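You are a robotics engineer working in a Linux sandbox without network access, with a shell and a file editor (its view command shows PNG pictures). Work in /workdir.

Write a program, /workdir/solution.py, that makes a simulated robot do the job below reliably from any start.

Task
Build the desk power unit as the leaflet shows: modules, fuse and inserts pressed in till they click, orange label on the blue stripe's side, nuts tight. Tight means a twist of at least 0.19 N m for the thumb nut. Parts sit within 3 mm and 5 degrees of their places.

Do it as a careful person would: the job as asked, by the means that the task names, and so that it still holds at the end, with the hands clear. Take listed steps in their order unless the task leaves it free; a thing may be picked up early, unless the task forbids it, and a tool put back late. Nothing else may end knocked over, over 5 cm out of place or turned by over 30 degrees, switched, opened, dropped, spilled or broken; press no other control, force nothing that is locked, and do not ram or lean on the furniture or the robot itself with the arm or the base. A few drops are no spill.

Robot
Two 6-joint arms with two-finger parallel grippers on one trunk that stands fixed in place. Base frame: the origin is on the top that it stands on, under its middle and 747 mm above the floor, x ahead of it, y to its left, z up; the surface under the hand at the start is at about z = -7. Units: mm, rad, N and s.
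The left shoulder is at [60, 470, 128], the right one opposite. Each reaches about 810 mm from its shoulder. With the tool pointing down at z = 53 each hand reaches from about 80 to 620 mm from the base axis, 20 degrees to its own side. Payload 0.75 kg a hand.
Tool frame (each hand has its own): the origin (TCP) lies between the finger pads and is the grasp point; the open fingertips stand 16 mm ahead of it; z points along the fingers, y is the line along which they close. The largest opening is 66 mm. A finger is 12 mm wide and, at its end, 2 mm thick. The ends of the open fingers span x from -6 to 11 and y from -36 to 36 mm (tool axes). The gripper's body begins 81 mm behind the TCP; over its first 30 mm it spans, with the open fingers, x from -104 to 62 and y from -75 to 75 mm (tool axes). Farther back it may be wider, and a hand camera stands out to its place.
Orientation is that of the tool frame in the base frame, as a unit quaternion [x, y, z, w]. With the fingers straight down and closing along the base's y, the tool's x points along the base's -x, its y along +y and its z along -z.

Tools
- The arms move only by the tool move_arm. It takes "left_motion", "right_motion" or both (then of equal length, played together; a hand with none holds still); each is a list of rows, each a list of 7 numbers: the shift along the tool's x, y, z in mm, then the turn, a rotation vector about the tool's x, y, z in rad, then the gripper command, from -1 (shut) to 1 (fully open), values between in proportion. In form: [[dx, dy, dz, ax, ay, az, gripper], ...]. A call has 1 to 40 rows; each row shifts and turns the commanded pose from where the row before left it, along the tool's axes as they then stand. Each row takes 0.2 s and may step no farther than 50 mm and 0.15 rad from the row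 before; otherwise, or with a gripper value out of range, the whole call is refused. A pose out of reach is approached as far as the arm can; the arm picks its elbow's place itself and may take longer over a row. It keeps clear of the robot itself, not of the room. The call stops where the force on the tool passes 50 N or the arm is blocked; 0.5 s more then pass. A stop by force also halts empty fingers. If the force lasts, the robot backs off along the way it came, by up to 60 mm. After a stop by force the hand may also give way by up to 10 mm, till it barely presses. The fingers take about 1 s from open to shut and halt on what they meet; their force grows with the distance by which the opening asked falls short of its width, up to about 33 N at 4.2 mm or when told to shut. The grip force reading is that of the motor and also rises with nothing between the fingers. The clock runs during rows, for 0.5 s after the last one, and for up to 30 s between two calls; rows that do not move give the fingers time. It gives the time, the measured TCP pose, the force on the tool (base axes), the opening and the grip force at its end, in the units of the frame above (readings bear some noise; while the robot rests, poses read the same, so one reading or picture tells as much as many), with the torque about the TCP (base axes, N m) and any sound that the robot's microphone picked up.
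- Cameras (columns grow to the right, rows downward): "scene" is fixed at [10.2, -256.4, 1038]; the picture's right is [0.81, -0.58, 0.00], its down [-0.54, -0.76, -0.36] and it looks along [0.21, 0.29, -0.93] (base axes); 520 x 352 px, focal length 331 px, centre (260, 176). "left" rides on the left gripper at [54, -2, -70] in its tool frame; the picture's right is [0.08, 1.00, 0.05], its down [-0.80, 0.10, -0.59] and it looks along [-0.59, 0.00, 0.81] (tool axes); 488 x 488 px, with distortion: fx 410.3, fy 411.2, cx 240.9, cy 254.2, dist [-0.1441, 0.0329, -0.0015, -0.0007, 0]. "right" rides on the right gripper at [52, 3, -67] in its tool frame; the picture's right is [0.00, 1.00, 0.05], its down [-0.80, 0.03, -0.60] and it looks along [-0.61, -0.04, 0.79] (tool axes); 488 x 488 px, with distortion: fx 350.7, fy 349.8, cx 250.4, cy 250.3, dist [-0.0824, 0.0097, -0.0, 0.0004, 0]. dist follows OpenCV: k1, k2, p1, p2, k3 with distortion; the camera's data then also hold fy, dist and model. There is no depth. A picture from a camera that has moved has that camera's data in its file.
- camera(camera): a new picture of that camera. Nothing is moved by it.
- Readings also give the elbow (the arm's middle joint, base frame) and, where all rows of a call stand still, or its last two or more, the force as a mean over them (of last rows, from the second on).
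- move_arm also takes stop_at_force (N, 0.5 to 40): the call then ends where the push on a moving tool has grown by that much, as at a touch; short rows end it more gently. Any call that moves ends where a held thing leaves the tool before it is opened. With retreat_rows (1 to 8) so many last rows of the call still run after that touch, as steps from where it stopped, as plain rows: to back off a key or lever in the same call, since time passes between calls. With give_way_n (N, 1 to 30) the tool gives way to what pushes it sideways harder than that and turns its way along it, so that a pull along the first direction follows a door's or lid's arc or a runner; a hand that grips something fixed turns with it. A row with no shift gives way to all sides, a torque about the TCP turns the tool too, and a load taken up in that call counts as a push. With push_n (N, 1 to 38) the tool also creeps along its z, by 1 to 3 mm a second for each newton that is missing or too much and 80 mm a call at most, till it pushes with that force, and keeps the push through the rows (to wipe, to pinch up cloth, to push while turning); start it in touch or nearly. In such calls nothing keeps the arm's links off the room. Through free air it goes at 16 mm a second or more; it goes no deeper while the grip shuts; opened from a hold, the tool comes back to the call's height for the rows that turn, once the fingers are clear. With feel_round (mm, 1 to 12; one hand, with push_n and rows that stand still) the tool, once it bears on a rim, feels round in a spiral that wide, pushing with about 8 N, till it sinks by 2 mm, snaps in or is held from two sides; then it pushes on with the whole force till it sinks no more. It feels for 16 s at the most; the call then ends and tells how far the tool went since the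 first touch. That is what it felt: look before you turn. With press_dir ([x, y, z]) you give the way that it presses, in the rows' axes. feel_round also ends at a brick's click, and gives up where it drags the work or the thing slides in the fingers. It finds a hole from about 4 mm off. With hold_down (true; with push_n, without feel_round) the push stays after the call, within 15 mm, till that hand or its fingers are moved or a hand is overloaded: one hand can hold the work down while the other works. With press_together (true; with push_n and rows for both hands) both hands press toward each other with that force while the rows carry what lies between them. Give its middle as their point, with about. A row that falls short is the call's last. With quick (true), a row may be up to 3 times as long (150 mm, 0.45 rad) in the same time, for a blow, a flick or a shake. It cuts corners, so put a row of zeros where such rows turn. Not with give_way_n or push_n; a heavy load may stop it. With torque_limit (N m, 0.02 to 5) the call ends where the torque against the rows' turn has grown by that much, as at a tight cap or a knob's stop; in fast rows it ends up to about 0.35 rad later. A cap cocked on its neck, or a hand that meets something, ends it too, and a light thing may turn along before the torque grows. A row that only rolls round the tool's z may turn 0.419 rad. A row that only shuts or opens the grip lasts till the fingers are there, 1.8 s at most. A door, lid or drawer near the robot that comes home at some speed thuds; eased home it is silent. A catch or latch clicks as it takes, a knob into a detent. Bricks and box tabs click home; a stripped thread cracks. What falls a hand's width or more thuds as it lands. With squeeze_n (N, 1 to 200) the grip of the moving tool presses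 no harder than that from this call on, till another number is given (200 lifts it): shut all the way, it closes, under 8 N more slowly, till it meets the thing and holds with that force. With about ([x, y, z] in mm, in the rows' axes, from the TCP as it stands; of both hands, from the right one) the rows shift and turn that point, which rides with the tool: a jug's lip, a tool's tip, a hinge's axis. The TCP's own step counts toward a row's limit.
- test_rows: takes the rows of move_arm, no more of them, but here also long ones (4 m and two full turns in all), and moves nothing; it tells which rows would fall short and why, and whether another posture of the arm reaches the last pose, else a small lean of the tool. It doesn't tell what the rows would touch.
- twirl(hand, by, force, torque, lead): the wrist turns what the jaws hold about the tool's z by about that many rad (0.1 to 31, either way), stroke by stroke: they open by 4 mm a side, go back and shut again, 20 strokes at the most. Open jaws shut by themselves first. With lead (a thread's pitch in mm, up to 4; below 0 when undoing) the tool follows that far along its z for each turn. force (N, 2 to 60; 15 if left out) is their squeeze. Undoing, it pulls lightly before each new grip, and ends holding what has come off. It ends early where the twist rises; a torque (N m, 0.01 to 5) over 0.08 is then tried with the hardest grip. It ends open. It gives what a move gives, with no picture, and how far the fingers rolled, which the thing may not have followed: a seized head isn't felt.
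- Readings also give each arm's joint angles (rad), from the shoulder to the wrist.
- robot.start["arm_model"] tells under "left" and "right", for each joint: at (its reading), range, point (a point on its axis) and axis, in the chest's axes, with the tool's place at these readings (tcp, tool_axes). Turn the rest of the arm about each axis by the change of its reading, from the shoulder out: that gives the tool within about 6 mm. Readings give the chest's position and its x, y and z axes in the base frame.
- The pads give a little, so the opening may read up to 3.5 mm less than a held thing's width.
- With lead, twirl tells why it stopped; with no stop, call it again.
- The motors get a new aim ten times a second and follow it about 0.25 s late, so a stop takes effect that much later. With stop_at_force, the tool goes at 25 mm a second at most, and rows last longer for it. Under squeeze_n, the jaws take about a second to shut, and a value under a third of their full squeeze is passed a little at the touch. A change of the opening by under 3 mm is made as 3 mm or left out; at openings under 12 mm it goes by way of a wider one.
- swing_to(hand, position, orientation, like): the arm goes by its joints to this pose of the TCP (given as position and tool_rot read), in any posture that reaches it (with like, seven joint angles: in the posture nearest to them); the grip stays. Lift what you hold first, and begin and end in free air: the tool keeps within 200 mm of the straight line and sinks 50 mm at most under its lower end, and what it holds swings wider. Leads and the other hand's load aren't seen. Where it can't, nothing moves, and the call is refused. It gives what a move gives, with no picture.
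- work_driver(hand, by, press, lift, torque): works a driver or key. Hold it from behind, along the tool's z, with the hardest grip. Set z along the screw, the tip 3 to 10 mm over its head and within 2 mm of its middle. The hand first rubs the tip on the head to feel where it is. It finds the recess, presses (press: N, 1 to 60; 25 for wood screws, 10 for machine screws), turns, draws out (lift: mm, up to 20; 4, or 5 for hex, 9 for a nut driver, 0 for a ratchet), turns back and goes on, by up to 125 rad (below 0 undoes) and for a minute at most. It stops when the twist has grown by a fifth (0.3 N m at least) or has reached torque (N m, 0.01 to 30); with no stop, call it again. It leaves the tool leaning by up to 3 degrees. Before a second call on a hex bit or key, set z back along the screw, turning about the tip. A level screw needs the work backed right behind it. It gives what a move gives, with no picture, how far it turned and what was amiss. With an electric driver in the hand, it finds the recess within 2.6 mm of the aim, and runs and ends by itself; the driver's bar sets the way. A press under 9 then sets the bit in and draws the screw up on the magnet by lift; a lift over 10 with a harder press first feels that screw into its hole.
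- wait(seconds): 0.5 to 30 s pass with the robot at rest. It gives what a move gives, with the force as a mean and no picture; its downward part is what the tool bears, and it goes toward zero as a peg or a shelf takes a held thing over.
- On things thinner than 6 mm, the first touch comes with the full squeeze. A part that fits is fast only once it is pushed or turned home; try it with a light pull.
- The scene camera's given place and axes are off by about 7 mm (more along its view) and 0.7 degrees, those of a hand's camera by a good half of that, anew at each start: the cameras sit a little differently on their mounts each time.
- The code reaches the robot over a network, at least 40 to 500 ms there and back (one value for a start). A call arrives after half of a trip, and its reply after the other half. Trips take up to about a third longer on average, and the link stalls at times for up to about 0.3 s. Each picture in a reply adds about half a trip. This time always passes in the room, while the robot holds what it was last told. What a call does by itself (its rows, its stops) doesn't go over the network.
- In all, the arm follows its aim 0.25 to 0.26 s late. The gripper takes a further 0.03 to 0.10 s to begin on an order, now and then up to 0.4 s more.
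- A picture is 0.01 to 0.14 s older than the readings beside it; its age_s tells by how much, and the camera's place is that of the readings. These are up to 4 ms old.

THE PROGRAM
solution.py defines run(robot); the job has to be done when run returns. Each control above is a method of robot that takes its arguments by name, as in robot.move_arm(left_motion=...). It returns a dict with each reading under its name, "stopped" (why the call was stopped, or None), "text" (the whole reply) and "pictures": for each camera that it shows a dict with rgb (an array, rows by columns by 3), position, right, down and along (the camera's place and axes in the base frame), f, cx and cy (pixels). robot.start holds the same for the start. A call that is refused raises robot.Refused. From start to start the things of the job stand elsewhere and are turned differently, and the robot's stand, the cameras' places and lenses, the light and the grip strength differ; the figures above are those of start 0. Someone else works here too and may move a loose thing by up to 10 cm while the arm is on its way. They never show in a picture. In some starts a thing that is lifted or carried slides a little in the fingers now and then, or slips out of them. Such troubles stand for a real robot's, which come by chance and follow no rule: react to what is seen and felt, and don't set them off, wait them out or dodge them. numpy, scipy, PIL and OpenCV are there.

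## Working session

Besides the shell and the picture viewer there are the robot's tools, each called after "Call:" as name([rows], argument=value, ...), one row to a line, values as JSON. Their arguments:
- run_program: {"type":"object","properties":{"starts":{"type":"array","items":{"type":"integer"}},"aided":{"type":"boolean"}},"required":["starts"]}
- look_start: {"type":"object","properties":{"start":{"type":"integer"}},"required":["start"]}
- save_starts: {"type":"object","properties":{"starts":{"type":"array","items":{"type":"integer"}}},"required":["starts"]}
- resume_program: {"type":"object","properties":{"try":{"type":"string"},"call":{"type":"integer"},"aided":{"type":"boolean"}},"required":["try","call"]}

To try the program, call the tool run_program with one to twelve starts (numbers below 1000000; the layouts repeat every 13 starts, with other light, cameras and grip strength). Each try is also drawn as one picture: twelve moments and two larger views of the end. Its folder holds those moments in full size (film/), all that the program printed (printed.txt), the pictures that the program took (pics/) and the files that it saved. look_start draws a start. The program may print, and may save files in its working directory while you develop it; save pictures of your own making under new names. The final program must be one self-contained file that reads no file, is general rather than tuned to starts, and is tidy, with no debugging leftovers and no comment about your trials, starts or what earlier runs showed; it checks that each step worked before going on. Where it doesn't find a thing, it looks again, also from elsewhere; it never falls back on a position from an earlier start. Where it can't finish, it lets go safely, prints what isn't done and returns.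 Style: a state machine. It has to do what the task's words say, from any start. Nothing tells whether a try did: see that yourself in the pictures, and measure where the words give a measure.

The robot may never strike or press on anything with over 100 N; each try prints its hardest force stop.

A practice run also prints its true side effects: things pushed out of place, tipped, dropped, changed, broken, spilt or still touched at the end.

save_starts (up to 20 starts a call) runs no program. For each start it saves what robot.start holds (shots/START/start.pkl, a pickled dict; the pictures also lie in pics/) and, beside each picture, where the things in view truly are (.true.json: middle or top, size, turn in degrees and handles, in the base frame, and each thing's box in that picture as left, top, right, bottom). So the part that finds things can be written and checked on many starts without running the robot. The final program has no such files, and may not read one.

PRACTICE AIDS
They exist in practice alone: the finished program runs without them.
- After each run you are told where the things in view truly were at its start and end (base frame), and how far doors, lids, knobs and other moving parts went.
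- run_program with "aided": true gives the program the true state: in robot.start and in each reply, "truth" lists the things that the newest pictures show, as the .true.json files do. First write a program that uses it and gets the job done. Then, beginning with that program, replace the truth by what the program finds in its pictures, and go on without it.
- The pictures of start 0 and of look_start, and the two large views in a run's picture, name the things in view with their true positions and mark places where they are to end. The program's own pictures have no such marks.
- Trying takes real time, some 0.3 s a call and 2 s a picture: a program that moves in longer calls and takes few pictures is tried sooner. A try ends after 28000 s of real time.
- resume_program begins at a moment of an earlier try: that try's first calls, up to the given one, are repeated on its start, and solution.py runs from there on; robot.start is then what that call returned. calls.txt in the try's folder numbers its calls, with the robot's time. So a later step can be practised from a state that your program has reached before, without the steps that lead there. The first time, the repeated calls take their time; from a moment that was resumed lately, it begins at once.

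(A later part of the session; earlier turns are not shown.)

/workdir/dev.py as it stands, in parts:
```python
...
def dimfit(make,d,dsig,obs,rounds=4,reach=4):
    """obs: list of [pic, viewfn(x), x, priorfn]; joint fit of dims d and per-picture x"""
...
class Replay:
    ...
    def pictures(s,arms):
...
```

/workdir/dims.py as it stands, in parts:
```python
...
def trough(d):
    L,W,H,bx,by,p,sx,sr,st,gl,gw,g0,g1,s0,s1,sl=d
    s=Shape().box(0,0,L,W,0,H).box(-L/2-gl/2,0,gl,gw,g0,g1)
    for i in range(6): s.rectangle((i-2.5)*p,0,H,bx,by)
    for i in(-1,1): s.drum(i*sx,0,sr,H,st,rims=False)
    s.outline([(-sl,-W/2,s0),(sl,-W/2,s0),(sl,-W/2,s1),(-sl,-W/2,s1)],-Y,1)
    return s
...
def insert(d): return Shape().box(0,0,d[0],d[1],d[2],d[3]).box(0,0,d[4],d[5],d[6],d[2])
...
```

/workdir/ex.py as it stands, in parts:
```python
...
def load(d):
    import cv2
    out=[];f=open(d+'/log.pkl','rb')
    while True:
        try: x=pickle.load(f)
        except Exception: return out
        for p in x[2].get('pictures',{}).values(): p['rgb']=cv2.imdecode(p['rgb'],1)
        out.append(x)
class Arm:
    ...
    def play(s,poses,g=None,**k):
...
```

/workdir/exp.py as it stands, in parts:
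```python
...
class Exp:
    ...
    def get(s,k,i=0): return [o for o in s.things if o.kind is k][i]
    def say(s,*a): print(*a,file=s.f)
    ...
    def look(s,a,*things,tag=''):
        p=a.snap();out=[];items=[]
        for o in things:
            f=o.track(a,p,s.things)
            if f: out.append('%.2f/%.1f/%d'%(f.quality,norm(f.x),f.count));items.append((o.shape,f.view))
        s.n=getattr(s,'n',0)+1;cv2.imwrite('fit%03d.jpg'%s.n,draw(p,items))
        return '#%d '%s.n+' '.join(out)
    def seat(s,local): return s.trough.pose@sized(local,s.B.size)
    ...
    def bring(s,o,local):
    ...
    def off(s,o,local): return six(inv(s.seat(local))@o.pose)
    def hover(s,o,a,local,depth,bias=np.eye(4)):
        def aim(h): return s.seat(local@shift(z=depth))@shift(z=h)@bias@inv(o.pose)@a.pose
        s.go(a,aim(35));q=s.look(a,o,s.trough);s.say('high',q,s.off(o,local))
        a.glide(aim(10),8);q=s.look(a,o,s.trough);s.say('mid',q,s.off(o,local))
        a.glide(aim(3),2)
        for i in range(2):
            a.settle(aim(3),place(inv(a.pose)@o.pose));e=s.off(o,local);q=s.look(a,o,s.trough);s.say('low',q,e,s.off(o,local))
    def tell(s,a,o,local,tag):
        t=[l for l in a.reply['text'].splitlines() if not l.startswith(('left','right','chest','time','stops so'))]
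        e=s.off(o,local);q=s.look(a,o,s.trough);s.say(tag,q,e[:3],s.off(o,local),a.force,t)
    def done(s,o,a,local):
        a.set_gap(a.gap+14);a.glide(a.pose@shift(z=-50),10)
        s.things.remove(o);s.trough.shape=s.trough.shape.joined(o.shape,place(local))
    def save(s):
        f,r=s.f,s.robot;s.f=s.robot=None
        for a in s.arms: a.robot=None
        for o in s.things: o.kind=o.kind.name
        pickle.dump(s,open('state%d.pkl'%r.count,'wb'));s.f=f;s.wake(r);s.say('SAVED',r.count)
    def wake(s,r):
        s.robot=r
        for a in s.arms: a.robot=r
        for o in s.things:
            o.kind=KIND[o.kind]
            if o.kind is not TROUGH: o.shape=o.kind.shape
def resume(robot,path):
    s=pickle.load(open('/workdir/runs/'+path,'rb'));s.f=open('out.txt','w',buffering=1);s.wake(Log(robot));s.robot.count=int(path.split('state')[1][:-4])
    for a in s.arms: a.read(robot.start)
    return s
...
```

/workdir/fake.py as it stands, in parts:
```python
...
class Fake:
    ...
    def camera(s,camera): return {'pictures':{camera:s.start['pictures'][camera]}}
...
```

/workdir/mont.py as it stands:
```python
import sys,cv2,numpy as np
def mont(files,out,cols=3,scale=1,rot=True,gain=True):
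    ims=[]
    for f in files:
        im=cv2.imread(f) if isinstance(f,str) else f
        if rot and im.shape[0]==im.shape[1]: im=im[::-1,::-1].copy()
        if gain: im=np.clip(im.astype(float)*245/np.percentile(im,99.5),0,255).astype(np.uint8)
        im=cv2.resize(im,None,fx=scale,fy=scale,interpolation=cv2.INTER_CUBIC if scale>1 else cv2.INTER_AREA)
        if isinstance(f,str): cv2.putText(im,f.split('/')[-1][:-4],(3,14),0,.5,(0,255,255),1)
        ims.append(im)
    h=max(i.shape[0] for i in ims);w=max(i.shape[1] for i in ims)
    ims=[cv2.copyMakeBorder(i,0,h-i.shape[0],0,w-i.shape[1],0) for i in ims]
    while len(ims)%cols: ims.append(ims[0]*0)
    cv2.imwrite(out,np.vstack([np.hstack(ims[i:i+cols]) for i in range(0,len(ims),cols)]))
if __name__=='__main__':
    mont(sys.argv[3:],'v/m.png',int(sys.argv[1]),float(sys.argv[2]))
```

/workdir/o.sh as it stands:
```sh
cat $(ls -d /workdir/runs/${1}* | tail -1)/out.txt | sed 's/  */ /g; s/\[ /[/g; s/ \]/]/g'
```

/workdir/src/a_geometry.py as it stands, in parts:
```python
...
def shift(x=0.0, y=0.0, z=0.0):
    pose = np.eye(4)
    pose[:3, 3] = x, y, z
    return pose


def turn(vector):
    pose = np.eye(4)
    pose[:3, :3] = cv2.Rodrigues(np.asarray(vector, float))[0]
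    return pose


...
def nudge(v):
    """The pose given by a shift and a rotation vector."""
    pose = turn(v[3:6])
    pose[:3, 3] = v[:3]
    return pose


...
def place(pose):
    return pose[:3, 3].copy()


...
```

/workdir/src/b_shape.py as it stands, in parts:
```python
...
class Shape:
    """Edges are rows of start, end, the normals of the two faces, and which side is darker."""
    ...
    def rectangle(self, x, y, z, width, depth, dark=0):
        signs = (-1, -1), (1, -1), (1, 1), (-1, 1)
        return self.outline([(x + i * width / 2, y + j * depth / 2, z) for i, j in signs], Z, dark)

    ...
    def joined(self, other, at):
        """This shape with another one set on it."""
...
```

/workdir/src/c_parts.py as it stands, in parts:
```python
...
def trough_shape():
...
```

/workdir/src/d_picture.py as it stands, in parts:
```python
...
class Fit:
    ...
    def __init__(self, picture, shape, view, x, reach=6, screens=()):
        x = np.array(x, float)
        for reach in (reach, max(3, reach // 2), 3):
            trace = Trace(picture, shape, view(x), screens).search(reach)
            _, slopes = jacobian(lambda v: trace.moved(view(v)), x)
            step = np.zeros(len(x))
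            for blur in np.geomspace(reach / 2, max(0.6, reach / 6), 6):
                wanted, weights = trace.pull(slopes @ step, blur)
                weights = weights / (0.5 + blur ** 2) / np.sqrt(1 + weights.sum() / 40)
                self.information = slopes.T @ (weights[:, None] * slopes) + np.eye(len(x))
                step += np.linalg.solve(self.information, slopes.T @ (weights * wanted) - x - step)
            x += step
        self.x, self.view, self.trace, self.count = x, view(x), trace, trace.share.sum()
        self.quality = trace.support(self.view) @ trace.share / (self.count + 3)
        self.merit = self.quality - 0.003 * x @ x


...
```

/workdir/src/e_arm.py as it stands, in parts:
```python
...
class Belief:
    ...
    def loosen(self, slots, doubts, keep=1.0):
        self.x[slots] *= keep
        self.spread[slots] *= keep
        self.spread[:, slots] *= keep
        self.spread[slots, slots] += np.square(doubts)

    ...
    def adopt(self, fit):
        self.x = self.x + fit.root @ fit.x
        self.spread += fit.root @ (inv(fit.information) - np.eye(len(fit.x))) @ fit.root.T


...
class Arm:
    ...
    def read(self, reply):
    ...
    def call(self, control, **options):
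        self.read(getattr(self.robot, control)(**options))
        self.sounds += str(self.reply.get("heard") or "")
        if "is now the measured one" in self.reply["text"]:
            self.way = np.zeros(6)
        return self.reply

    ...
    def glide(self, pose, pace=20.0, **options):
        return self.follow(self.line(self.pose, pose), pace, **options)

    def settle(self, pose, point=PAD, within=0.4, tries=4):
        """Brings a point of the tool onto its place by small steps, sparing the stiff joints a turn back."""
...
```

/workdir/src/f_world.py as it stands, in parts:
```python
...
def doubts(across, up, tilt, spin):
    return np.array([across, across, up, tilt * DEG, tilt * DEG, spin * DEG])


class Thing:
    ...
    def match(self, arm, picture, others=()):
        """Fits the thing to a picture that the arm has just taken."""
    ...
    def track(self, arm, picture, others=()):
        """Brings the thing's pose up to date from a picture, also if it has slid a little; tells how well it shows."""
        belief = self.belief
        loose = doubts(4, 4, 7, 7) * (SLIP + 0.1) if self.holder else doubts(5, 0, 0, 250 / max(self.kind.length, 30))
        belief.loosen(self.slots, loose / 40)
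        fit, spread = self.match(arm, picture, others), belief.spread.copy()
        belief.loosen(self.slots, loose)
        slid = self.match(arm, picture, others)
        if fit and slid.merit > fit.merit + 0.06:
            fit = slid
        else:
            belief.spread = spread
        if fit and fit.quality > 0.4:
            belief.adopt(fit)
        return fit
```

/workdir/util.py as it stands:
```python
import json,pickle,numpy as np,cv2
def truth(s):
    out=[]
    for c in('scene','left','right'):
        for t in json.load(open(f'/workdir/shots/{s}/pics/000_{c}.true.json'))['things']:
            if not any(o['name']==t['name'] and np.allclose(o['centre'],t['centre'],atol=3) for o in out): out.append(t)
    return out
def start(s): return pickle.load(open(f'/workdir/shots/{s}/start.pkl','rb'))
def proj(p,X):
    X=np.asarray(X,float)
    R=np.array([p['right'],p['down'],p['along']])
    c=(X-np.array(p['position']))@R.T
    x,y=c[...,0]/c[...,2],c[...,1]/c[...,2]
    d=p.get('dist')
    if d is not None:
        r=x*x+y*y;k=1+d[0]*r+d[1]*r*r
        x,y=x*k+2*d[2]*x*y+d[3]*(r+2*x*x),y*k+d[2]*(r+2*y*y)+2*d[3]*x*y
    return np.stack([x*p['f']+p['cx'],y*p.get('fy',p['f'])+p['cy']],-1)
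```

Call:
resume_program(try="015_start0", call=226, aided=true)

```text
start 0: the program ran to its end; ended at 737 s after 194 calls; force stops 2, the hardest at 50 N; side effects: unit frame is still touched; picture: runs/016_start0/film.png
truly, at the start (base frame, mm): socket trough middle [366.0, -21.0, 25.0], turned -91.0 degrees; cover frame middle [276.0, -41.0, -1.0], turned -90.0 degrees; switch module middle [433.0, 171.0, 16.0], turned -51.0 degrees; fuse module middle [340.0, 400.0, 15.0], turned 49.0 degrees; socket module middle [239.0, 330.0, 15.0], turned 171.0 degrees; socket module middle [141.0, -7.0, 15.0], turned 27.0 degrees; data module middle [155.0, 222.0, 15.0], turned -85.0 degrees; charger module middle [95.0, -87.0, 15.0], turned -168.0 degrees; fuse carrier middle [443.0, -106.0, 2.0], turned -71.0 degrees; network insert middle [250.0, -279.0, 2.0], turned 4.0 degrees; network insert middle [454.0, -342.0, 2.0], turned -122.0 degrees; thumb nut middle [532.0, 267.0, 0.0], turned -74.0 degrees; thumb nut middle [73.0, -252.0, 0.0], turned -60.0 degrees; parts holder middle [412.0, -261.0, 1.0], turned -124.0 degrees; leaflet middle [616.0, 27.0, 121.0], turned -90.0 degrees
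truly, at the end (base frame, mm): socket trough middle [367.0, -22.0, 25.0], turned -91.0 degrees; cover frame middle [367.0, -27.0, 57.0], turned 89.0 degrees; switch module middle [369.0, 87.0, 26.0], turned -91.0 degrees; fuse module middle [368.0, 41.0, 24.0], turned 89.0 degrees; socket module middle [368.0, -4.0, 24.0], turned -91.0 degrees; socket module middle [367.0, -49.0, 24.0], turned 89.0 degrees; data module middle [366.0, -94.0, 24.0], turned -91.0 degrees; charger module middle [365.0, -139.0, 24.0], turned 89.0 degrees; fuse carrier middle [368.0, 41.0, 42.0], turned -68.0 degrees; network insert middle [369.0, -84.0, 43.0], turned -92.0 degrees; network insert middle [369.0, -102.0, 57.0], turned -92.0 degrees; thumb nut middle [73.0, -252.0, 0.0], turned -60.0 degrees; parts holder middle [412.0, -261.0, 1.0], turned -124.0 degrees; leaflet middle [616.0, 27.0, 121.0], turned -90.0 degrees; two-way radio middle [599.0, 486.0, 79.0], turned -41.0 degrees
```

```bash
cd /workdir; sh o.sh | cut -c1-230 | grep -v "^view\|^near\|^at \|^high\|^mid"
```

```text
down [-0.62 1.06 0.49 -1.05 1.77 -0.13]
 feel #10 0.80/0.6/63 0.80/0.5/397 [-0.13 1.1 -11.66] [-0.31 0.16 -12.3 -0.32 4.4 0.16] [-2.32 -2.53 7.29] ['the right tool went since the first touch: [-1.0, -1.9, -13.3]', 'stopped in row 2 (right hand): it sank and bears again,
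press [-1. -0. 17.] snap 
tip [1.05 0.72 -1.77]
press [-1. -1. 16.] [5. 5. 24.] snap 
tip [0.11 -1.01 -0.9]
PLAN network insert right lean 40 cost 7.9 0 None 1.4s
gap 17.7 18.455806712225794 33.0
held #15 0.80/1.2/60 [3. -0.1 -2.24 -0.22 -8.39 0.17]
low #18 0.78/0.3/49 0.75/0.6/397 [0.02 1.52 21.99 0.18 -0.74 -0.18] [0.2 1.29 21.99 -0.08 -0.72 -0.32]
low #19 0.79/0.2/49 0.74/0.5/383 [1.01 -0.68 20.15 -0.4 -1.36 -0.12] [0.71 -0.8 20.38 -0.48 -1.34 -0.07]
down [0.25 -0.05 -3.99 -0.11 -1.2 0.23]
 in #20 0.66/0.4/49 0.74/0.9/398 [-3.43 0.7 -4.84] [-3.15 0.29 -4.84 -0.24 0.47 0.02] [-1.9 -3.8 15.3] []
down [-1.26 0.34 -2.87 -0.18 0.38 0.17]
 in #22 0.67/0.3/49 0.74/0.2/402 [-2.51 0.63 -4.87] [-2.53 0.21 -4.86 -0.31 0.75 -0.32] [-2.8 -7.2 16.3] []
down [-0.61 0.16 -4.54 0.73 -0.08 -0.15]
 in #24 0.80/0.7/59 0.76/0.4/395 [-1.47 0.81 -4.87] [-1.47 0.13 -4.86 -0.01 0.49 -0.65] [-7.8 -7.4 16.2] []
down [-0.78 -0.01 -4.74 0.62 0.33 0.38]
 in #26 0.78/0.2/49 0.77/0.4/393 [-1.69 0.37 -4.95] [-1.56 0.2 -4.89 0.14 0.93 -0.57] [-3.3 -6.1 16.1] []
press [-7. -8. 36.] [-6. -6. 42.] [-5. -6. 42.] [-3. -4. -1.] stopped in row 4 (right hand): the force on the tool passed its limit at 50 N (the readings are from after the stop); the commanded pose is now the measured one
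tip [0.93 0.86 -18.43]
PLAN fuse carrier right lean 46 cost 11.1 1 None 2.0s
gap 15.2 16.815836327559794 33.1
held #31 0.79/1.0/18 [-0.85 0.25 0.22 0.06 0.86 0.06]
low #34 0.79/0.4/18 0.78/0.3/340 [0.06 0.98 23.3 0.26 -0.6 0.18] [-0.06 0.84 23.4 0.28 -0.39 0.23]
low #35 0.74/0.2/18 0.77/0.3/345 [-0.06 -0.31 21.92 -0.42 -0.47 0.12] [-0.27 -0.22 21.97 -0.42 -0.43 0.11]
down [0.04 2.38 -1.32 -0.01 -0.2 -0.39]
 feel #36 0.73/0.7/18 0.75/0.6/358 [0.08 -0.29 -13.24] [-0.36 -0.13 -13.61 0.82 1.12 -0.73] [2.22 1.06 6.84] ['the right tool went since the first touch: [-2.7, -2.7, -12.2]', 'stopped in row 2 (right hand): it sank and bears agai
press [-3. -3. 9.] [-2. -2. 17.] [-2. -3. 23.] [-3. -4. 29.] [0. 1. 42.] [1. 2. 45.] 
tip [-5.99 -3.44 -0.77]
SAVED 381
PLAN cover frame right lean 0 cost 3.7 1 None 0.1s
gap 56.1 56.44567286663659 33.2
held #40 0.75/0.4/254 [0.62 0.05 1.52 0.13 0.47 0.08]
#41 0.85/0.2/255 0.75/0.8/603 [2.56 2.89 22.28 0.57 -0.77 -0.42] [-2.33 -0.04 15.97 -179.89 0.14 -0.73] -1.0
#42 0.79/1.5/216 0.81/2.2/151 [2.06 3.08 22.24 0.49 -0.82 -0.38]
SAVED 398
#43 0.83/0.2/255 0.73/0.7/715 [0.77 -2.38 4.94 -0.32 -0.01 0.06]
#44 0.78/0.3/157 0.81/0.9/150 [0.74 -2.35 4.95 -0.33 -0.11 0.08]
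[0.06 0.56 2.43 0.75 0.31 0.27]
#45 0.84/0.4/255 0.70/0.3/663 [0.29 0.7 2.4 0.75 0.37 0.22]
#46 0.71/0.4/180 0.82/1.0/151 [0.38 0.76 2.4 0.7 0.33 0.25]
[-0.58 -0.39 3.63 1.05 0.18 -0.21]
down #47 0.84/0.4/255 0.70/0.2/672 [-1.81 0.42 0.04] [-1.6 0.34 0.06 1.19 0.49 -0.39] [1.5 2.2 1.7] []
#48 0.70/1.2/166 0.81/0.8/148 [-1.61 0.41 0.02 1.18 0.55 -0.36]
down #49 0.84/0.3/255 0.67/0.8/682 [-1.2 0.32 -3.99] [-0.93 0.26 -3.86 1.15 0.32 -0.35] [-4.7 -4.3 1.] []
#50 0.74/0.9/166 0.81/1.2/150 [-0.94 0.36 -3.94 1.13 0.46 -0.31]
down #51 0.84/0.5/255 0.63/0.7/696 [-0.8 0.31 -8.06] [-0.82 0.3 -7.78 0.98 0.36 -0.23] [-1.5 -2. 1.5] []
#52 0.77/0.5/170 0.82/1.0/151 [-0.9 0.31 -7.86 1. 0.52 -0.23]
```

```bash
cd /workdir; r=runs/016_start0; python3 mont.py 4 0.4 $r/fit0{14,15,26,31,35,37,46,52}.jpg; python3 - <<'E'
from dev import *
L=load('runs/016_start0')
for n,k,r in L:
    if n=='camera' and 480<r['time']<690: print(int(r['time']),[(t['name'][:2],t['centre'],t['tilt']) for t in r['truth'] if t['name'] in('network insert','fuse carrier') and t['centre'][2]>5 and t['centre'][2]!=43 or t['name']=='cover frame' and t['centre'][2]>5])
E
```

```text
Traceback (most recent call last):
  File "<stdin>", line 4, in <module>
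KeyError: 'time'
```

View /workdir/v/m.png

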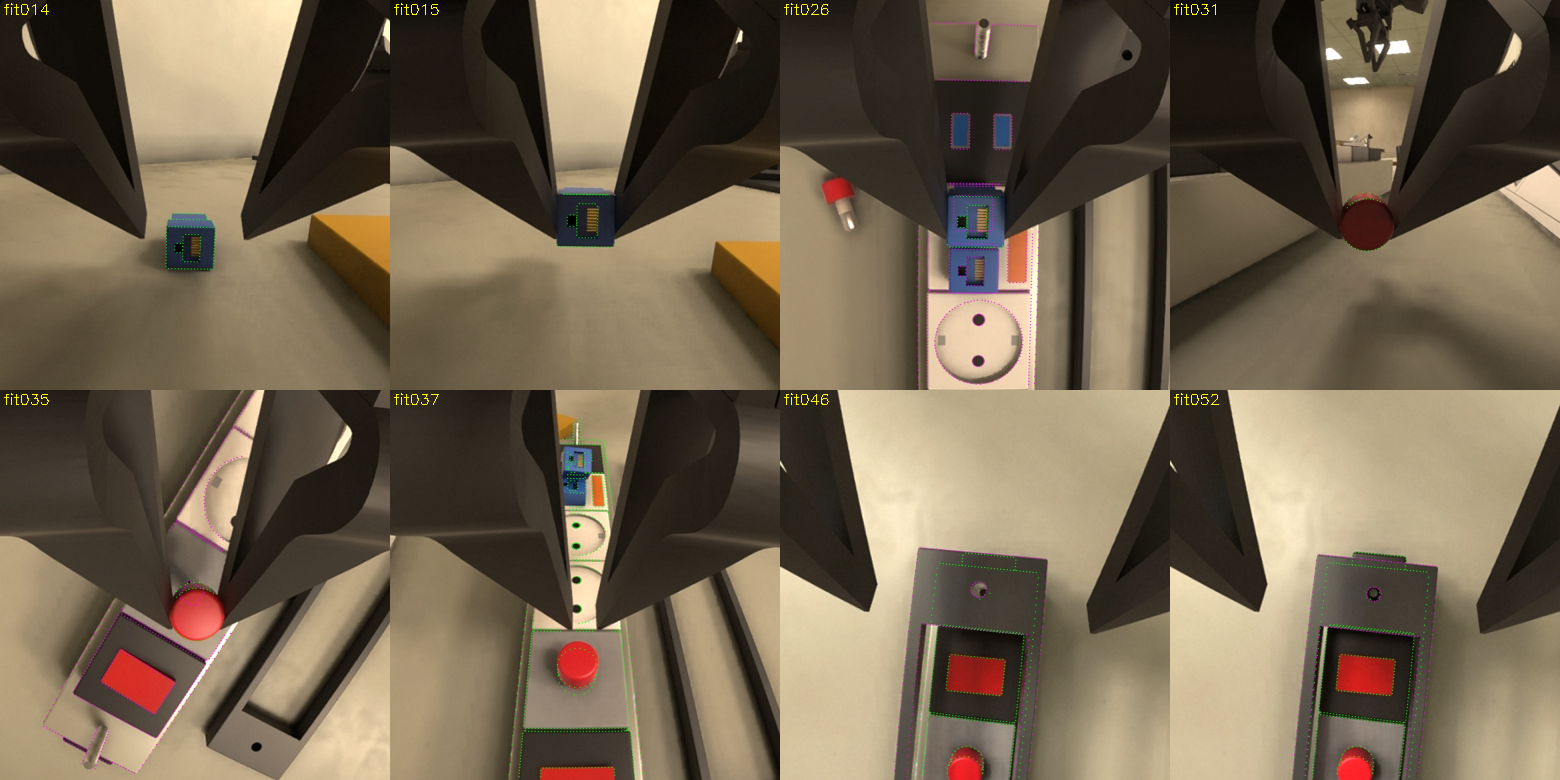

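```bash
cd /workdir; python3 - <<'E'
from dev import *
for d in('015','016'):
  L=load(f'runs/{d}_start0');i=9 if d=='016' else 2;last=None
  for n,k,r in L:
    if r.get('heard'): print('   HEARD',r['time'],r['heard'],[x for x in k if 'motion' not in x])
    if n=='camera':
        i+=1;x=[(t['name'][:2],t['centre'],t['tilt']) for t in r['truth'] if t['name'] in('network insert','fuse carrier') and t['centre'][2]>5 and (i<13 or t['centre'][1]!=-84)]
        if x!=last and i<(23 if d=='015' else 39) and (d=='016' or x and x[0][1][2]<50): print(i,x)
        last=x
E
```

```text
5 [('ne', [249.0, -279.0, 28.0], 85)]
11 [('ne', [369.0, -83.0, 44.0], 0)]
14 [('ne', [367.0, -87.0, 44.0], 2)]
15 [('ne', [362.0, -90.0, 47.0], 2)]
20 [('ne', [361.0, -91.0, 44.0], 1)]
10 [('ne', [369.0, -84.0, 47.0], 3)]
11 [('ne', [369.0, -83.0, 44.0], 0)]
   HEARD 396.1 snap []
12 [('ne', [369.0, -83.0, 43.0], 0)]
   HEARD 416.4 snap []
15 [('ne', [369.0, -83.0, 43.0], 0), ('ne', [452.0, -343.0, 25.0], 85)]
16 [('ne', [369.0, -83.0, 43.0], 0), ('ne', [366.0, -109.0, 95.0], 9)]
17 [('ne', [369.0, -83.0, 43.0], 0), ('ne', [369.0, -106.0, 72.0], 9)]
18 [('ne', [369.0, -83.0, 43.0], 0), ('ne', [370.0, -107.0, 67.0], 10)]
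19 [('ne', [369.0, -83.0, 43.0], 0), ('ne', [368.0, -107.0, 66.0], 11)]
20 [('ne', [369.0, -83.0, 43.0], 0), ('ne', [369.0, -104.0, 59.0], 11)]
21 [('ne', [369.0, -83.0, 43.0], 0), ('ne', [370.0, -108.0, 63.0], 12)]
22 [('ne', [369.0, -83.0, 43.0], 0), ('ne', [369.0, -105.0, 59.0], 11)]
23 [('ne', [369.0, -83.0, 43.0], 0), ('ne', [368.0, -110.0, 60.0], 13)]
24 [('ne', [369.0, -83.0, 43.0], 0), ('ne', [369.0, -107.0, 59.0], 12)]
25 [('ne', [369.0, -83.0, 43.0], 0), ('ne', [368.0, -110.0, 60.0], 14)]
26 [('ne', [369.0, -83.0, 43.0], 0), ('ne', [369.0, -107.0, 60.0], 12)]
27 [('ne', [369.0, -83.0, 43.0], 0), ('ne', [368.0, -110.0, 60.0], 14)]
28 [('ne', [369.0, -83.0, 43.0], 0), ('ne', [366.0, -102.0, 58.0], 36)]
29 [('ne', [369.0, -83.0, 43.0], 0), ('ne', [367.0, -102.0, 58.0], 36)]
31 [('fu', [440.0, -103.0, 19.0], 91), ('ne', [369.0, -83.0, 43.0], 0), ('ne', [367.0, -102.0, 58.0], 36)]
32 [('fu', [366.0, 41.0, 99.0], 0), ('ne', [369.0, -83.0, 43.0], 0), ('ne', [367.0, -102.0, 58.0], 36)]
33 [('fu', [368.0, 43.0, 75.0], 0), ('ne', [369.0, -83.0, 43.0], 0), ('ne', [367.0, -102.0, 58.0], 36)]
34 [('fu', [369.0, 42.0, 67.0], 1), ('ne', [369.0, -83.0, 43.0], 0), ('ne', [367.0, -102.0, 58.0], 36)]
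35 [('fu', [368.0, 42.0, 66.0], 1), ('ne', [369.0, -83.0, 43.0], 0), ('ne', [367.0, -102.0, 58.0], 36)]
36 [('fu', [368.0, 41.0, 49.0], 2), ('ne', [369.0, -83.0, 43.0], 0), ('ne', [367.0, -102.0, 58.0], 34)]
   HEARD 638.4 snap []
38 [('fu', [368.0, 41.0, 42.0], 0), ('ne', [369.0, -102.0, 57.0], 29)]
```

```bash
cd /workdir
python3 - <<'E'
p='src/d_picture.py';s=open(p).read()
s=s.replace("        self.merit = self.quality - 0.003 * x @ x\n","        self.merit = (self.quality - 0.3) * np.sqrt(self.count) - 0.03 * x @ x\n")
open(p,'w').write(s)
p='src/f_world.py';s=open(p).read()
s=s.replace("slid.merit > fit.merit + 0.06","slid.merit > 1.2 * fit.merit")
open(p,'w').write(s)
E
cat > solution.py <<'E'
import sys; sys.path.insert(0,'/workdir')
from exp import *
def run(robot):
    s=resume(robot,'016_start0/state398.pkl');top=RIM-PLATE_FOOT+PLATE_TOP
    o=s.get(FRAME);a=o.holder;b=s.arms[0];local=shift(z=RIM)@turn(Z*np.pi);mouth=local@shift(z=STUD_TOP-RIM)
    def aim(*v): return s.seat(mouth)@shift(*v)@inv(o.pose)@a.pose
    def tru(n): s.say('  TRUE',[(t['centre'],t['yaw'],t['tilt']) for t in s.robot.camera(camera='scene')['truth']+s.robot.camera(camera=a.name)['truth'] if t['name']==n and t['centre'][2]>10][-1:])
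    a.glide(aim(0,0,4),3);s.look(a,o,s.trough);s.look(b,s.trough,o)
    for bias in((2.5,0),(0,2),(0,0)):
        a.settle(aim(*bias,3));e=s.off(o,mouth);a.glide(shift(z=-12)@a.pose,1.5);s.say(e);s.tell(a,o,mouth,'down')
        if bias!=(0,0): a.glide(aim(0,0,6),3);s.look(a,o,s.trough)
    a.glide(aim(0,0,RIM-STUD_TOP-1),2);s.tell(a,o,local,'home');s.done(o,a,shift(z=RIM));tru('cover frame')
    o=s.get(NUT,1);local=shift(STUD_X,0,RIM+FRAME_TOP);a,local=s.bring(o,local);s.hover(o,a,local,STUD_TOP-RIM-FRAME_TOP);s.save()
    a.glide(shift(z=-6)@a.pose,1.2);s.tell(a,o,local,'down');tru('thumb nut')
    for i in range(4):
        a.call('twirl',hand=a.name,by=6.3,force=15,torque=.25,lead=1.5);s.tell(a,o,local,'twirl');tru('thumb nut');s.say(a.gap,a.angles[5],a.reply['time'])
E
```

```text
(no output)
```

Call:
resume_program(try="016_start0", call=398, aided=true)

```text
start 0: the program ran to its end; ended at 847 s after 71 calls; force stops 2, the hardest at 50 N; side effects: the hand isn't clear of unit nut1; picture: runs/017_start0/film.png
truly, at the start (base frame, mm): socket trough middle [366.0, -21.0, 25.0], turned -91.0 degrees; cover frame middle [276.0, -41.0, -1.0], turned -90.0 degrees; switch module middle [433.0, 171.0, 16.0], turned -51.0 degrees; fuse module middle [340.0, 400.0, 15.0], turned 49.0 degrees; socket module middle [239.0, 330.0, 15.0], turned 171.0 degrees; socket module middle [141.0, -7.0, 15.0], turned 27.0 degrees; data module middle [155.0, 222.0, 15.0], turned -85.0 degrees; charger module middle [95.0, -87.0, 15.0], turned -168.0 degrees; fuse carrier middle [443.0, -106.0, 2.0], turned -71.0 degrees; network insert middle [250.0, -279.0, 2.0], turned 4.0 degrees; network insert middle [454.0, -342.0, 2.0], turned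 -122.0 degrees; thumb nut middle [532.0, 267.0, 0.0], turned -74.0 degrees; thumb nut middle [73.0, -252.0, 0.0], turned -60.0 degrees; parts holder middle [412.0, -261.0, 1.0], turned -124.0 degrees; leaflet middle [616.0, 27.0, 121.0], turned -90.0 degrees
truly, at the end (base frame, mm): socket trough middle [367.0, -22.0, 25.0], turned -91.0 degrees; cover frame middle [368.0, -27.0, 39.0], turned 89.0 degrees; switch module middle [369.0, 87.0, 26.0], turned -91.0 degrees; fuse module middle [368.0, 41.0, 24.0], turned 89.0 degrees; socket module middle [367.0, -4.0, 24.0], turned -91.0 degrees; socket module middle [367.0, -49.0, 24.0], turned 89.0 degrees; data module middle [366.0, -94.0, 24.0], turned -91.0 degrees; charger module middle [365.0, -139.0, 24.0], turned 89.0 degrees; fuse carrier middle [368.0, 41.0, 42.0], turned -68.0 degrees; network insert middle [369.0, -102.0, 57.0], turned -92.0 degrees; thumb nut middle [532.0, 267.0, 0.0], turned -74.0 degrees; thumb nut middle [365.0, -180.0, 56.0], turned -146.0 degrees; parts holder middle [412.0, -261.0, 1.0], turned -124.0 degrees; leaflet middle [616.0, 27.0, 121.0], turned -90.0 degrees; two-way radio middle [599.0, 486.0, 79.0], turned -41.0 degrees
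```

```bash
cd /workdir; sh o.sh | cut -c1-330 | grep -v "^view\|^near\|^at \|^high\|^mid"
```

```text
[3.01 0.07 3.81 0.53 -0.45 -0.2]
down #45 0.83/3.5/240 0.70/0.4/669 [4.02 -0.66 -2.54] [3.77 -0.67 -2.39 0.15 -0.15 -0.35] [3.8 5.4 12.] []
[-0.03 2.26 2.88 0.76 -0.41 -0.15]
down #47 0.83/3.2/237 0.70/0.6/652 [0.41 1.89 -2.84] [0.69 1.79 -2.47 0.49 -0.12 -0.45] [-1.6 -0.2 5.1] []
[0.28 0.12 1.38 0.41 0.03 0.16]
down #49 0.84/0.2/237 0.67/0.4/663 [-0.27 -0.46 -6.93] [-0.11 -0.28 -6.68 0.22 -0.32 0.18] [1.9 3.5 1.1] []
home #50 0.76/0.4/233 0.66/0.8/624 [-1.08 -0.63 2.31] [-0.98 -0.59 2.29 -0.12 -0.1 -0.04] [0.5 -0.2 3.2] []
 TRUE [([368.0, -27.0, 39.0], 89.0, 0)]
PLAN thumb nut right lean 0 cost 2.0 3 None 0.3s
gap 23.6 24.731611601172123 33.0
held #53 0.56/0.5/45 [-0.29 0.05 -0.61 0.04 -0.11 -0.02]
low #56 0.80/0.2/45 0.71/1.3/370 [-0.24 0.26 18.33 0.11 0.21 -0.12] [-0.33 0.45 18.13 -0.05 0.16 -0.14]
low #57 0.79/0.1/45 0.69/0.8/369 [0.09 0.15 18.16 -0.04 0.17 0.] [0.16 -0.11 18.2 -0.13 0.28 -0.06]
SAVED 449
down #58 0.77/0.2/45 0.67/0.7/371 [1.57 0.42 15.7] [1.38 0.36 15.86 0.15 -0.09 0.19] [0.5 1.2 3.] []
 TRUE [([366.0, -180.0, 67.0], -1.0, 1)]
twirl #59 0.22/3.5/28 0.76/2.7/166 [3.34 1.78 16.24] [2.88 1.97 15.85 -0.55 0.43 40.94] [-2.03 -1.98 0.28] ['fingers rolled: 2.443', 'strokes: 2', 'stopped: the grip shut on nothing']
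 TRUE [([365.0, -180.0, 56.0], -146.0, 0)]
0.0 -0.45114507485921485 837.2
twirl #60 0.64/5.2/32 0.79/1.1/160 [2.89 1.97 15.86] [0.97 4.4 9.37 13.59 -12.3 40.96] [-2.15 -2.07 0.21] ['fingers rolled: 0.0', 'strokes: 0', 'stopped: the jaws are shut, and hold nothing']
 TRUE [([365.0, -180.0, 56.0], -146.0, 0)]
0.0 -0.45114507485921485 840.2
twirl #61 0.66/0.5/32 0.79/0.7/161 [0.98 4.41 9.38] [0.95 4.46 9.35 13.56 -12.5 40.98] [-2.23 -1.98 0.22] ['fingers rolled: 0.0', 'strokes: 0', 'stopped: the jaws are shut, and hold nothing']
 TRUE [([365.0, -180.0, 56.0], -146.0, 0)]
0.0 -0.45114507485921485 843.2
twirl #62 0.65/0.2/32 0.79/0.5/161 [0.97 4.47 9.36] [0.94 4.49 9.33 13.51 -12.6 41.02] [-2.01 -2.11 0.5] ['fingers rolled: 0.0', 'strokes: 0', 'stopped: the jaws are shut, and hold nothing']
 TRUE [([365.0, -180.0, 56.0], -146.0, 0)]
0.0 -0.45114507485921485 846.1
```

```bash
cd /workdir; r=runs/017_start0; P=($(ls $r/pics/*right.png | tail -20)); python3 mont.py 3 0.55 $r/fit0{50,54,58}.jpg; cp v/m.png v/n.png; python3 -c "
from mont import *
import glob
f=sorted(glob.glob('$r/film/*'));print(f[-3:])"; python3 mont.py 3 1.1 $(ls $r/pics/*right.png | tail -17 | sed -n '1p;5p;10p')
```

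```text
['runs/017_start0/film/09_838s.png', 'runs/017_start0/film/10_844s.png', 'runs/017_start0/film/11_847s.png']
```

View /workdir/v/n.png

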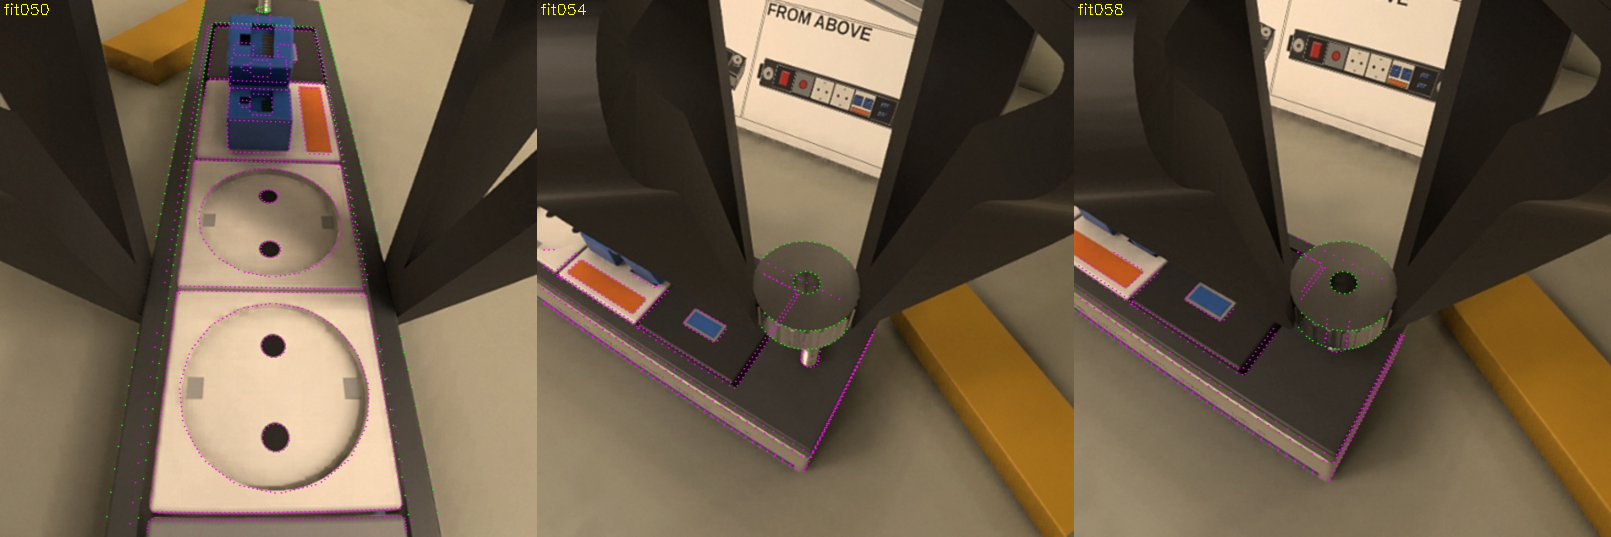

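View /workdir/v/m.png

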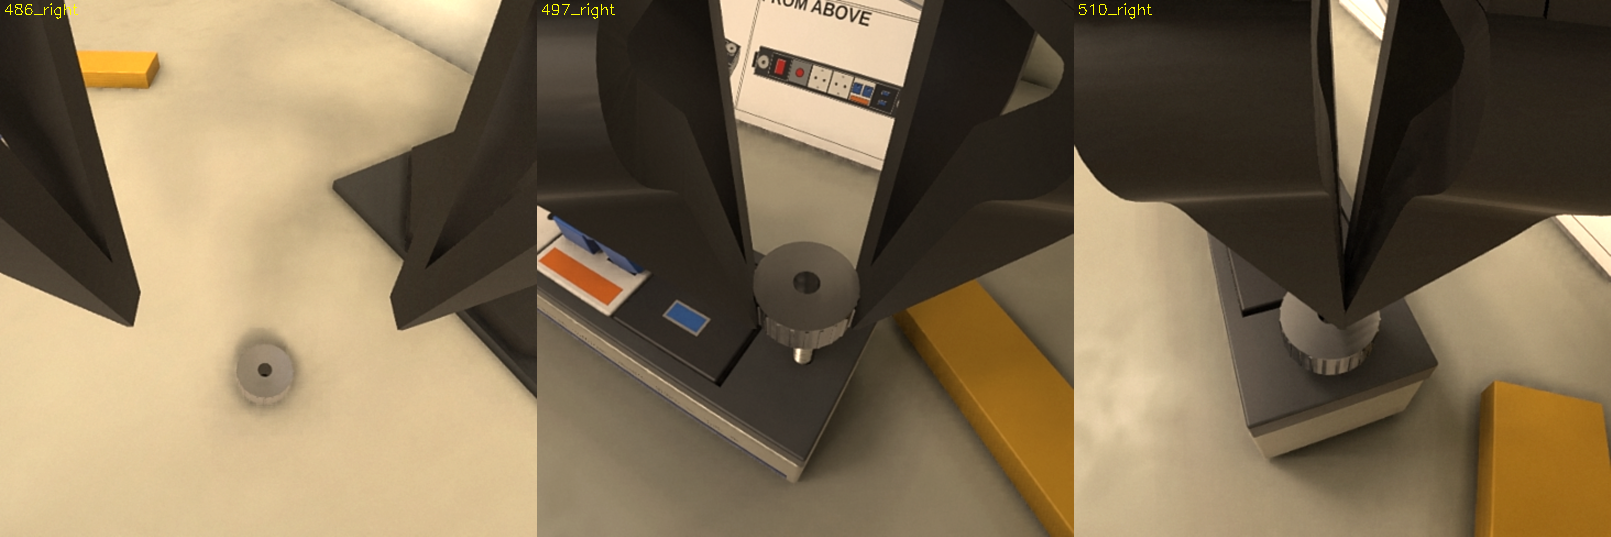

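```bash
cd /workdir; cat > /tmp/a.py <<'E'
import sys;sys.path.insert(0,'/workdir')
from exp import *
import dev
def full(d,n):
    dev.STUD_TOP,dev.STUD_X=d[0],d[1];s=trough_shape();top=RIM-PLATE_FOOT+PLATE_TOP+d[2]
    for i,k in enumerate((SWITCH,FUSE_MODULE,SOCKET,SOCKET,DATA,CHARGER)): s=s.joined(k.shape,np.array([(i-2.5)*d[3],0,RIM-PLATE_FOOT+d[2]]))
    if n>0: s=s.joined(INSERT.shape,np.array([1.5*d[3]-10.68,3.19,top-d[4]]))
    if n>1: s=s.joined(CARRIER.shape,np.array([-1.5*d[3],0,top-d[5]]))
    if n>2: s=s.joined(FRAME.shape,np.array([0,0,RIM+d[6]]))
    return s
d0=[61.3,153.2,0,45.29,17.5,18.3,0]
for run,st,first,use,n in(('016','015_start0/state226',10,(12,),1),('016','015_start0/state226',10,(41,42,43,44),2),('017','016_start0/state398',43,(54,55,56),3),('014','014_start0/state199',1,(1,2),0)):
    s=pickle.load(open(f'runs/{st}.pkl','rb'));R=Replay(f'runs/{run}_start0');s.wake(R);A={a.name:a for a in s.arms};obs=[];i=first-1;prev=None
    if run=='014': [a.read(load('runs/013_start0')[-1][2]) for a in s.arms]
    for a,p in R.pictures(A):
        if run=='017' and a.reply is prev and i>46: continue
        i+=1;prev=a.reply
        if i in use:
            s.trough.shape=full(d0,n);s.B.loosen(s.trough.slots,doubts(2,1,0,1));f=s.trough.match(a,p);V=f.view
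            obs.append([p,lambda x,V=V:nudge(x)@V,np.zeros(6),lambda x:x/[5,5,5,.05,.05,.05]])
    dimfit(lambda d:full(d,n),d0,[2,1,1,.2,2,2,2],obs,6,6)
# insert cavity
def ins(d): return Shape().box(0,0,d[0],18.43,d[1],29.4).box(0,0,d[2],d[3],d[4],d[1]).rectangle(0,d[5],29.4,d[6],d[7]).rectangle(0,d[8],29.4,d[9],d[10],1)
obs=[]
for run,st,first,use in(('015','014_start0/state199',3,(3,4)),('016','015_start0/state226',10,(13,14))):
    s=pickle.load(open(f'runs/{st}.pkl','rb'));R=Replay(f'runs/{run}_start0');s.wake(R);A={a.name:a for a in s.arms};o=s.get(INSERT,run=='016')
    for i,(a,p) in enumerate(R.pictures(A),first):
        if i in use: f=o.match(a,p);s.B.adopt(f);obs.append([p,lambda x,V=f.view:V@nudge(x),np.zeros(6),lambda x:x/[3,3,3,.02,.02,.02]])
dimfit(ins,[16.93,18.1,14.03,15.93,1.25,-.4,11,6.6,4.5,3.7,3],[.2,.2,.2,.2,.3]+[1]*6,obs,5,4)
E
python3 /tmp/a.py
```

```text
dims [ 61.3  154.86  -0.03  45.67  16.03  18.3    0.  ] 
  +- [2.   0.87 0.21 0.05 0.76 2.   2.  ] q 0.86
dims [ 61.3  152.71   0.18  45.21  16.94  17.18   0.  ] 
  +- [2.   0.5  0.12 0.02 0.08 0.25 2.  ] q 0.71Traceback (most recent call last):
  File "/tmp/a.py", line 19, in <module>
    s.trough.shape=full(d0,n);s.B.loosen(s.trough.slots,doubts(2,1,0,1));f=s.trough.match(a,p);V=f.view
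                                                                                                 ^^^^^^
AttributeError: 'NoneType' object has no attribute 'view'
```

```bash
cd /workdir
sed -i '/^for run,st,first,use,n in/,/^    dimfit(lambda d:full/d' /tmp/a.py; python3 /tmp/a.py
cat > solution.py <<'E'
import sys; sys.path.insert(0,'/workdir')
from exp import *
def run(robot):
    s=resume(robot,'017_start0/state449.pkl')
    o=s.get(NUT,1);a=o.holder;local=shift(STUD_X,0,RIM+FRAME_TOP)@turn(Z*np.pi/2)
    def aim(*v): return s.seat(local)@shift(*v)@inv(o.pose)@a.pose
    def tru(): return [(t['centre'],t['yaw'],t['tilt']) for t in s.robot.camera(camera=a.name)['truth'] if t['name'] in('thumb nut','socket trough') and t['centre'][2]>10]
    for b in((1,0),(0,-1.6),(-2.3,0),(0,0)):
        a.settle(aim(*b,15.5));e=s.off(o,local)[:3];a.glide(shift(z=-9)@a.pose,1);s.say(e,s.off(o,local)[:3],a.force)
        if s.off(o,local)[2]>11:
            a.play([a.reading]*3,push_n=5,feel_round=3);s.tell(a,o,local,'   feel')
        if b!=(0,0): a.glide(aim(0,0,19),3);a.glide(aim(0,0,16),1)
    a.glide(aim(0,0,2),1.5);s.tell(a,o,local,'down');s.say(tru());s.save()
    for i in range(7):
        a.call('twirl',hand=a.name,by=4,force=15,torque=.25,lead=1.5);s.say([l for l in a.reply['text'].splitlines() if not l.startswith(('left','right','chest','stops so'))],a.gap,a.angles[5].round(2),place(a.reading),a.force,tru())
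        if a.reply['stopped']: break
E
```

```text
dims [16.88 18.04 14.03 15.92  1.25 -0.41 11.23  6.58  4.41  3.76  2.95] 
  +- [0.1  0.17 0.18 0.14 0.27 0.06 0.14 0.1  0.1  0.21 0.18] q 0.81
```

Call:
resume_program(try="017_start0", call=449, aided=true)

```text
start 0: the program ran to its end; ended at 942 s after 39 calls; force stops 0; side effects: unit trough is still touched; picture: runs/018_start0/film.png
truly, at the start (base frame, mm): socket trough middle [366.0, -21.0, 25.0], turned -91.0 degrees; cover frame middle [276.0, -41.0, -1.0], turned -90.0 degrees; switch module middle [433.0, 171.0, 16.0], turned -51.0 degrees; fuse module middle [340.0, 400.0, 15.0], turned 49.0 degrees; socket module middle [239.0, 330.0, 15.0], turned 171.0 degrees; socket module middle [141.0, -7.0, 15.0], turned 27.0 degrees; data module middle [155.0, 222.0, 15.0], turned -85.0 degrees; charger module middle [95.0, -87.0, 15.0], turned -168.0 degrees; fuse carrier middle [443.0, -106.0, 2.0], turned -71.0 degrees; network insert middle [250.0, -279.0, 2.0], turned 4.0 degrees; network insert middle [454.0, -342.0, 2.0], turned -122.0 degrees; thumb nut middle [532.0, 267.0, 0.0], turned -74.0 degrees; thumb nut middle [73.0, -252.0, 0.0], turned -60.0 degrees; parts holder middle [412.0, -261.0, 1.0], turned -124.0 degrees; leaflet middle [616.0, 27.0, 121.0], turned -90.0 degrees
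truly, at the end (base frame, mm): socket trough middle [366.0, -22.0, 25.0], turned -92.0 degrees; cover frame middle [366.0, -27.0, 39.0], turned 88.0 degrees; switch module middle [369.0, 86.0, 26.0], turned -92.0 degrees; fuse module middle [368.0, 41.0, 24.0], turned 88.0 degrees; socket module middle [366.0, -4.0, 24.0], turned -92.0 degrees; socket module middle [365.0, -49.0, 24.0], turned 88.0 degrees; data module middle [364.0, -95.0, 24.0], turned -92.0 degrees; charger module middle [362.0, -140.0, 24.0], turned 88.0 degrees; fuse carrier middle [368.0, 41.0, 42.0], turned -69.0 degrees; thumb nut middle [532.0, 267.0, 0.0], turned -74.0 degrees; thumb nut middle [354.0, -202.0, 6.0], turned 178.0 degrees; parts holder middle [412.0, -261.0, 1.0], turned -124.0 degrees; leaflet middle [616.0, 27.0, 121.0], turned -90.0 degrees; two-way radio middle [599.0, 486.0, 79.0], turned -41.0 degrees
```

```bash
cd /workdir; sh o.sh | cut -c1-400
```

```text
[0.61 0.23 14.89] [1.57 1.24 12.09] [-0.8 -1.2 12.1]
 feel #58 0.67/1.1/45 0.70/1.4/343 [0.46 1.16 4.67] [0.25 0.42 4.2 0.5 0.26 0.65] [-2.29 -1.97 7.56] ['the right tool went since the first touch: [-0.9, -0.2, -7.2]', 'stopped in row 2 (right hand): it sank and bears again, or is held from two sides; the commanded pose is now the measured one']
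[-0.29 -2.1 14.92] [0.78 -1.76 12.12] [0.3 -1. 11.1]
 feel #59 0.72/0.9/45 0.76/1.3/343 [0.27 0.3 4.69] [-0.1 0.54 4.67 -0.85 -0.22 -0.34] [-0.17 -0.58 7.76] ['the right tool went since the first touch: [-0.4, 2.2, -7.8]', 'stopped in row 2 (right hand): it sank and bears again, or is held from two sides; the commanded pose is now the measured one']
[-2.97 -0.01 15.6] [-1.94 1.42 12.68] [0.1 0.8 14.3]
 feel #60 0.69/1.0/45 0.75/1.7/345 [-1.48 -0.28 4.82] [-0.35 -0.04 4.78 1.42 0.49 0.47] [0.53 1.22 7.51] ['the right tool went since the first touch: [0.5, -1.8, -7.8]', 'stopped in row 2 (right hand): it sank and bears again, or is held from two sides; the commanded pose is now the measured one']
[-0.56 0.32 15.9] [0.14 -0.36 13.19] [-1.8 -2.4 13.9]
 feel #61 0.77/0.8/45 0.72/1.5/386 [2.68 0.87 13.03] [4.52 1.03 12.89 0.21 -1.07 1.67] [-0.91 -0.76 7.76] ['the right tool went since the first touch: [2.5, 1.4, 0.0]']
down #62 0.75/0.9/45 0.74/0.9/398 [4.52 0.91 12.83] [4.79 0.88 12.68 1.06 -0.84 -1.06] [3.5 2.9 20.5] []
[([366.0, -22.0, 25.0], -92.0, 0), ([366.0, -179.0, 64.0], -8.0, 1)]
SAVED 486
['time: 942.1', 'fingers rolled: 2.269', 'strokes: 2', 'stopped: the grip shut on nothing'] 5.3 0.24 [361.1 -175.9 62.] [-2.15 -1.68 0.81] [([366.0, -22.0, 25.0], -92.0, 0)]
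```

```bash
cd /workdir; python3 - <<'E'
s=open('solution.py').read()
s=s.replace("for b in((1,0),(0,-1.6),(-2.3,0),(0,0)):","for b in((0,0),)*4:").replace("a.glide(shift(z=-9)@a.pose,1)","a.glide(shift(z=-3)@a.pose,1)").replace("        if b!=(0,0): a.glide","        if s.off(o,local)[2]<9: break\n        a.glide").replace("a.glide(aim(0,0,2),1.5);s.tell(a,o,local,'down');","")
open('solution.py','w').write(s)
E
```

```text
(no output)
```

Call:
resume_program(try="017_start0", call=449, aided=true)

```text
start 0: the program ran to its end; ended at 1064 s after 16 calls; force stops 0; side effects: unit usb is still touched; unit frame is still touched; unit nut1 is still touched; picture: runs/019_start0/film.png
truly, at the start (base frame, mm): socket trough middle [366.0, -21.0, 25.0], turned -91.0 degrees; cover frame middle [276.0, -41.0, -1.0], turned -90.0 degrees; switch module middle [433.0, 171.0, 16.0], turned -51.0 degrees; fuse module middle [340.0, 400.0, 15.0], turned 49.0 degrees; socket module middle [239.0, 330.0, 15.0], turned 171.0 degrees; socket module middle [141.0, -7.0, 15.0], turned 27.0 degrees; data module middle [155.0, 222.0, 15.0], turned -85.0 degrees; charger module middle [95.0, -87.0, 15.0], turned -168.0 degrees; fuse carrier middle [443.0, -106.0, 2.0], turned -71.0 degrees; network insert middle [250.0, -279.0, 2.0], turned 4.0 degrees; network insert middle [454.0, -342.0, 2.0], turned -122.0 degrees; thumb nut middle [532.0, 267.0, 0.0], turned -74.0 degrees; thumb nut middle [73.0, -252.0, 0.0], turned -60.0 degrees; parts holder middle [412.0, -261.0, 1.0], turned -124.0 degrees; leaflet middle [616.0, 27.0, 121.0], turned -90.0 degrees
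truly, at the end (base frame, mm): socket trough middle [367.0, -24.0, 25.0], turned -91.0 degrees; cover frame middle [367.0, -28.0, 39.0], turned 89.0 degrees; switch module middle [369.0, 85.0, 26.0], turned -91.0 degrees; fuse module middle [368.0, 39.0, 24.0], turned 89.0 degrees; socket module middle [368.0, -6.0, 24.0], turned -91.0 degrees; socket module middle [367.0, -51.0, 24.0], turned 89.0 degrees; data module middle [366.0, -96.0, 24.0], turned -91.0 degrees; charger module middle [365.0, -141.0, 24.0], turned 89.0 degrees; network insert middle [369.0, -104.0, 57.0], turned -92.0 degrees; thumb nut middle [532.0, 267.0, 0.0], turned -74.0 degrees; thumb nut middle [364.0, -181.0, 54.0], turned -75.0 degrees; parts holder middle [412.0, -261.0, 1.0], turned -124.0 degrees; leaflet middle [616.0, 27.0, 121.0], turned -90.0 degrees; two-way radio middle [599.0, 486.0, 79.0], turned -41.0 degrees
```

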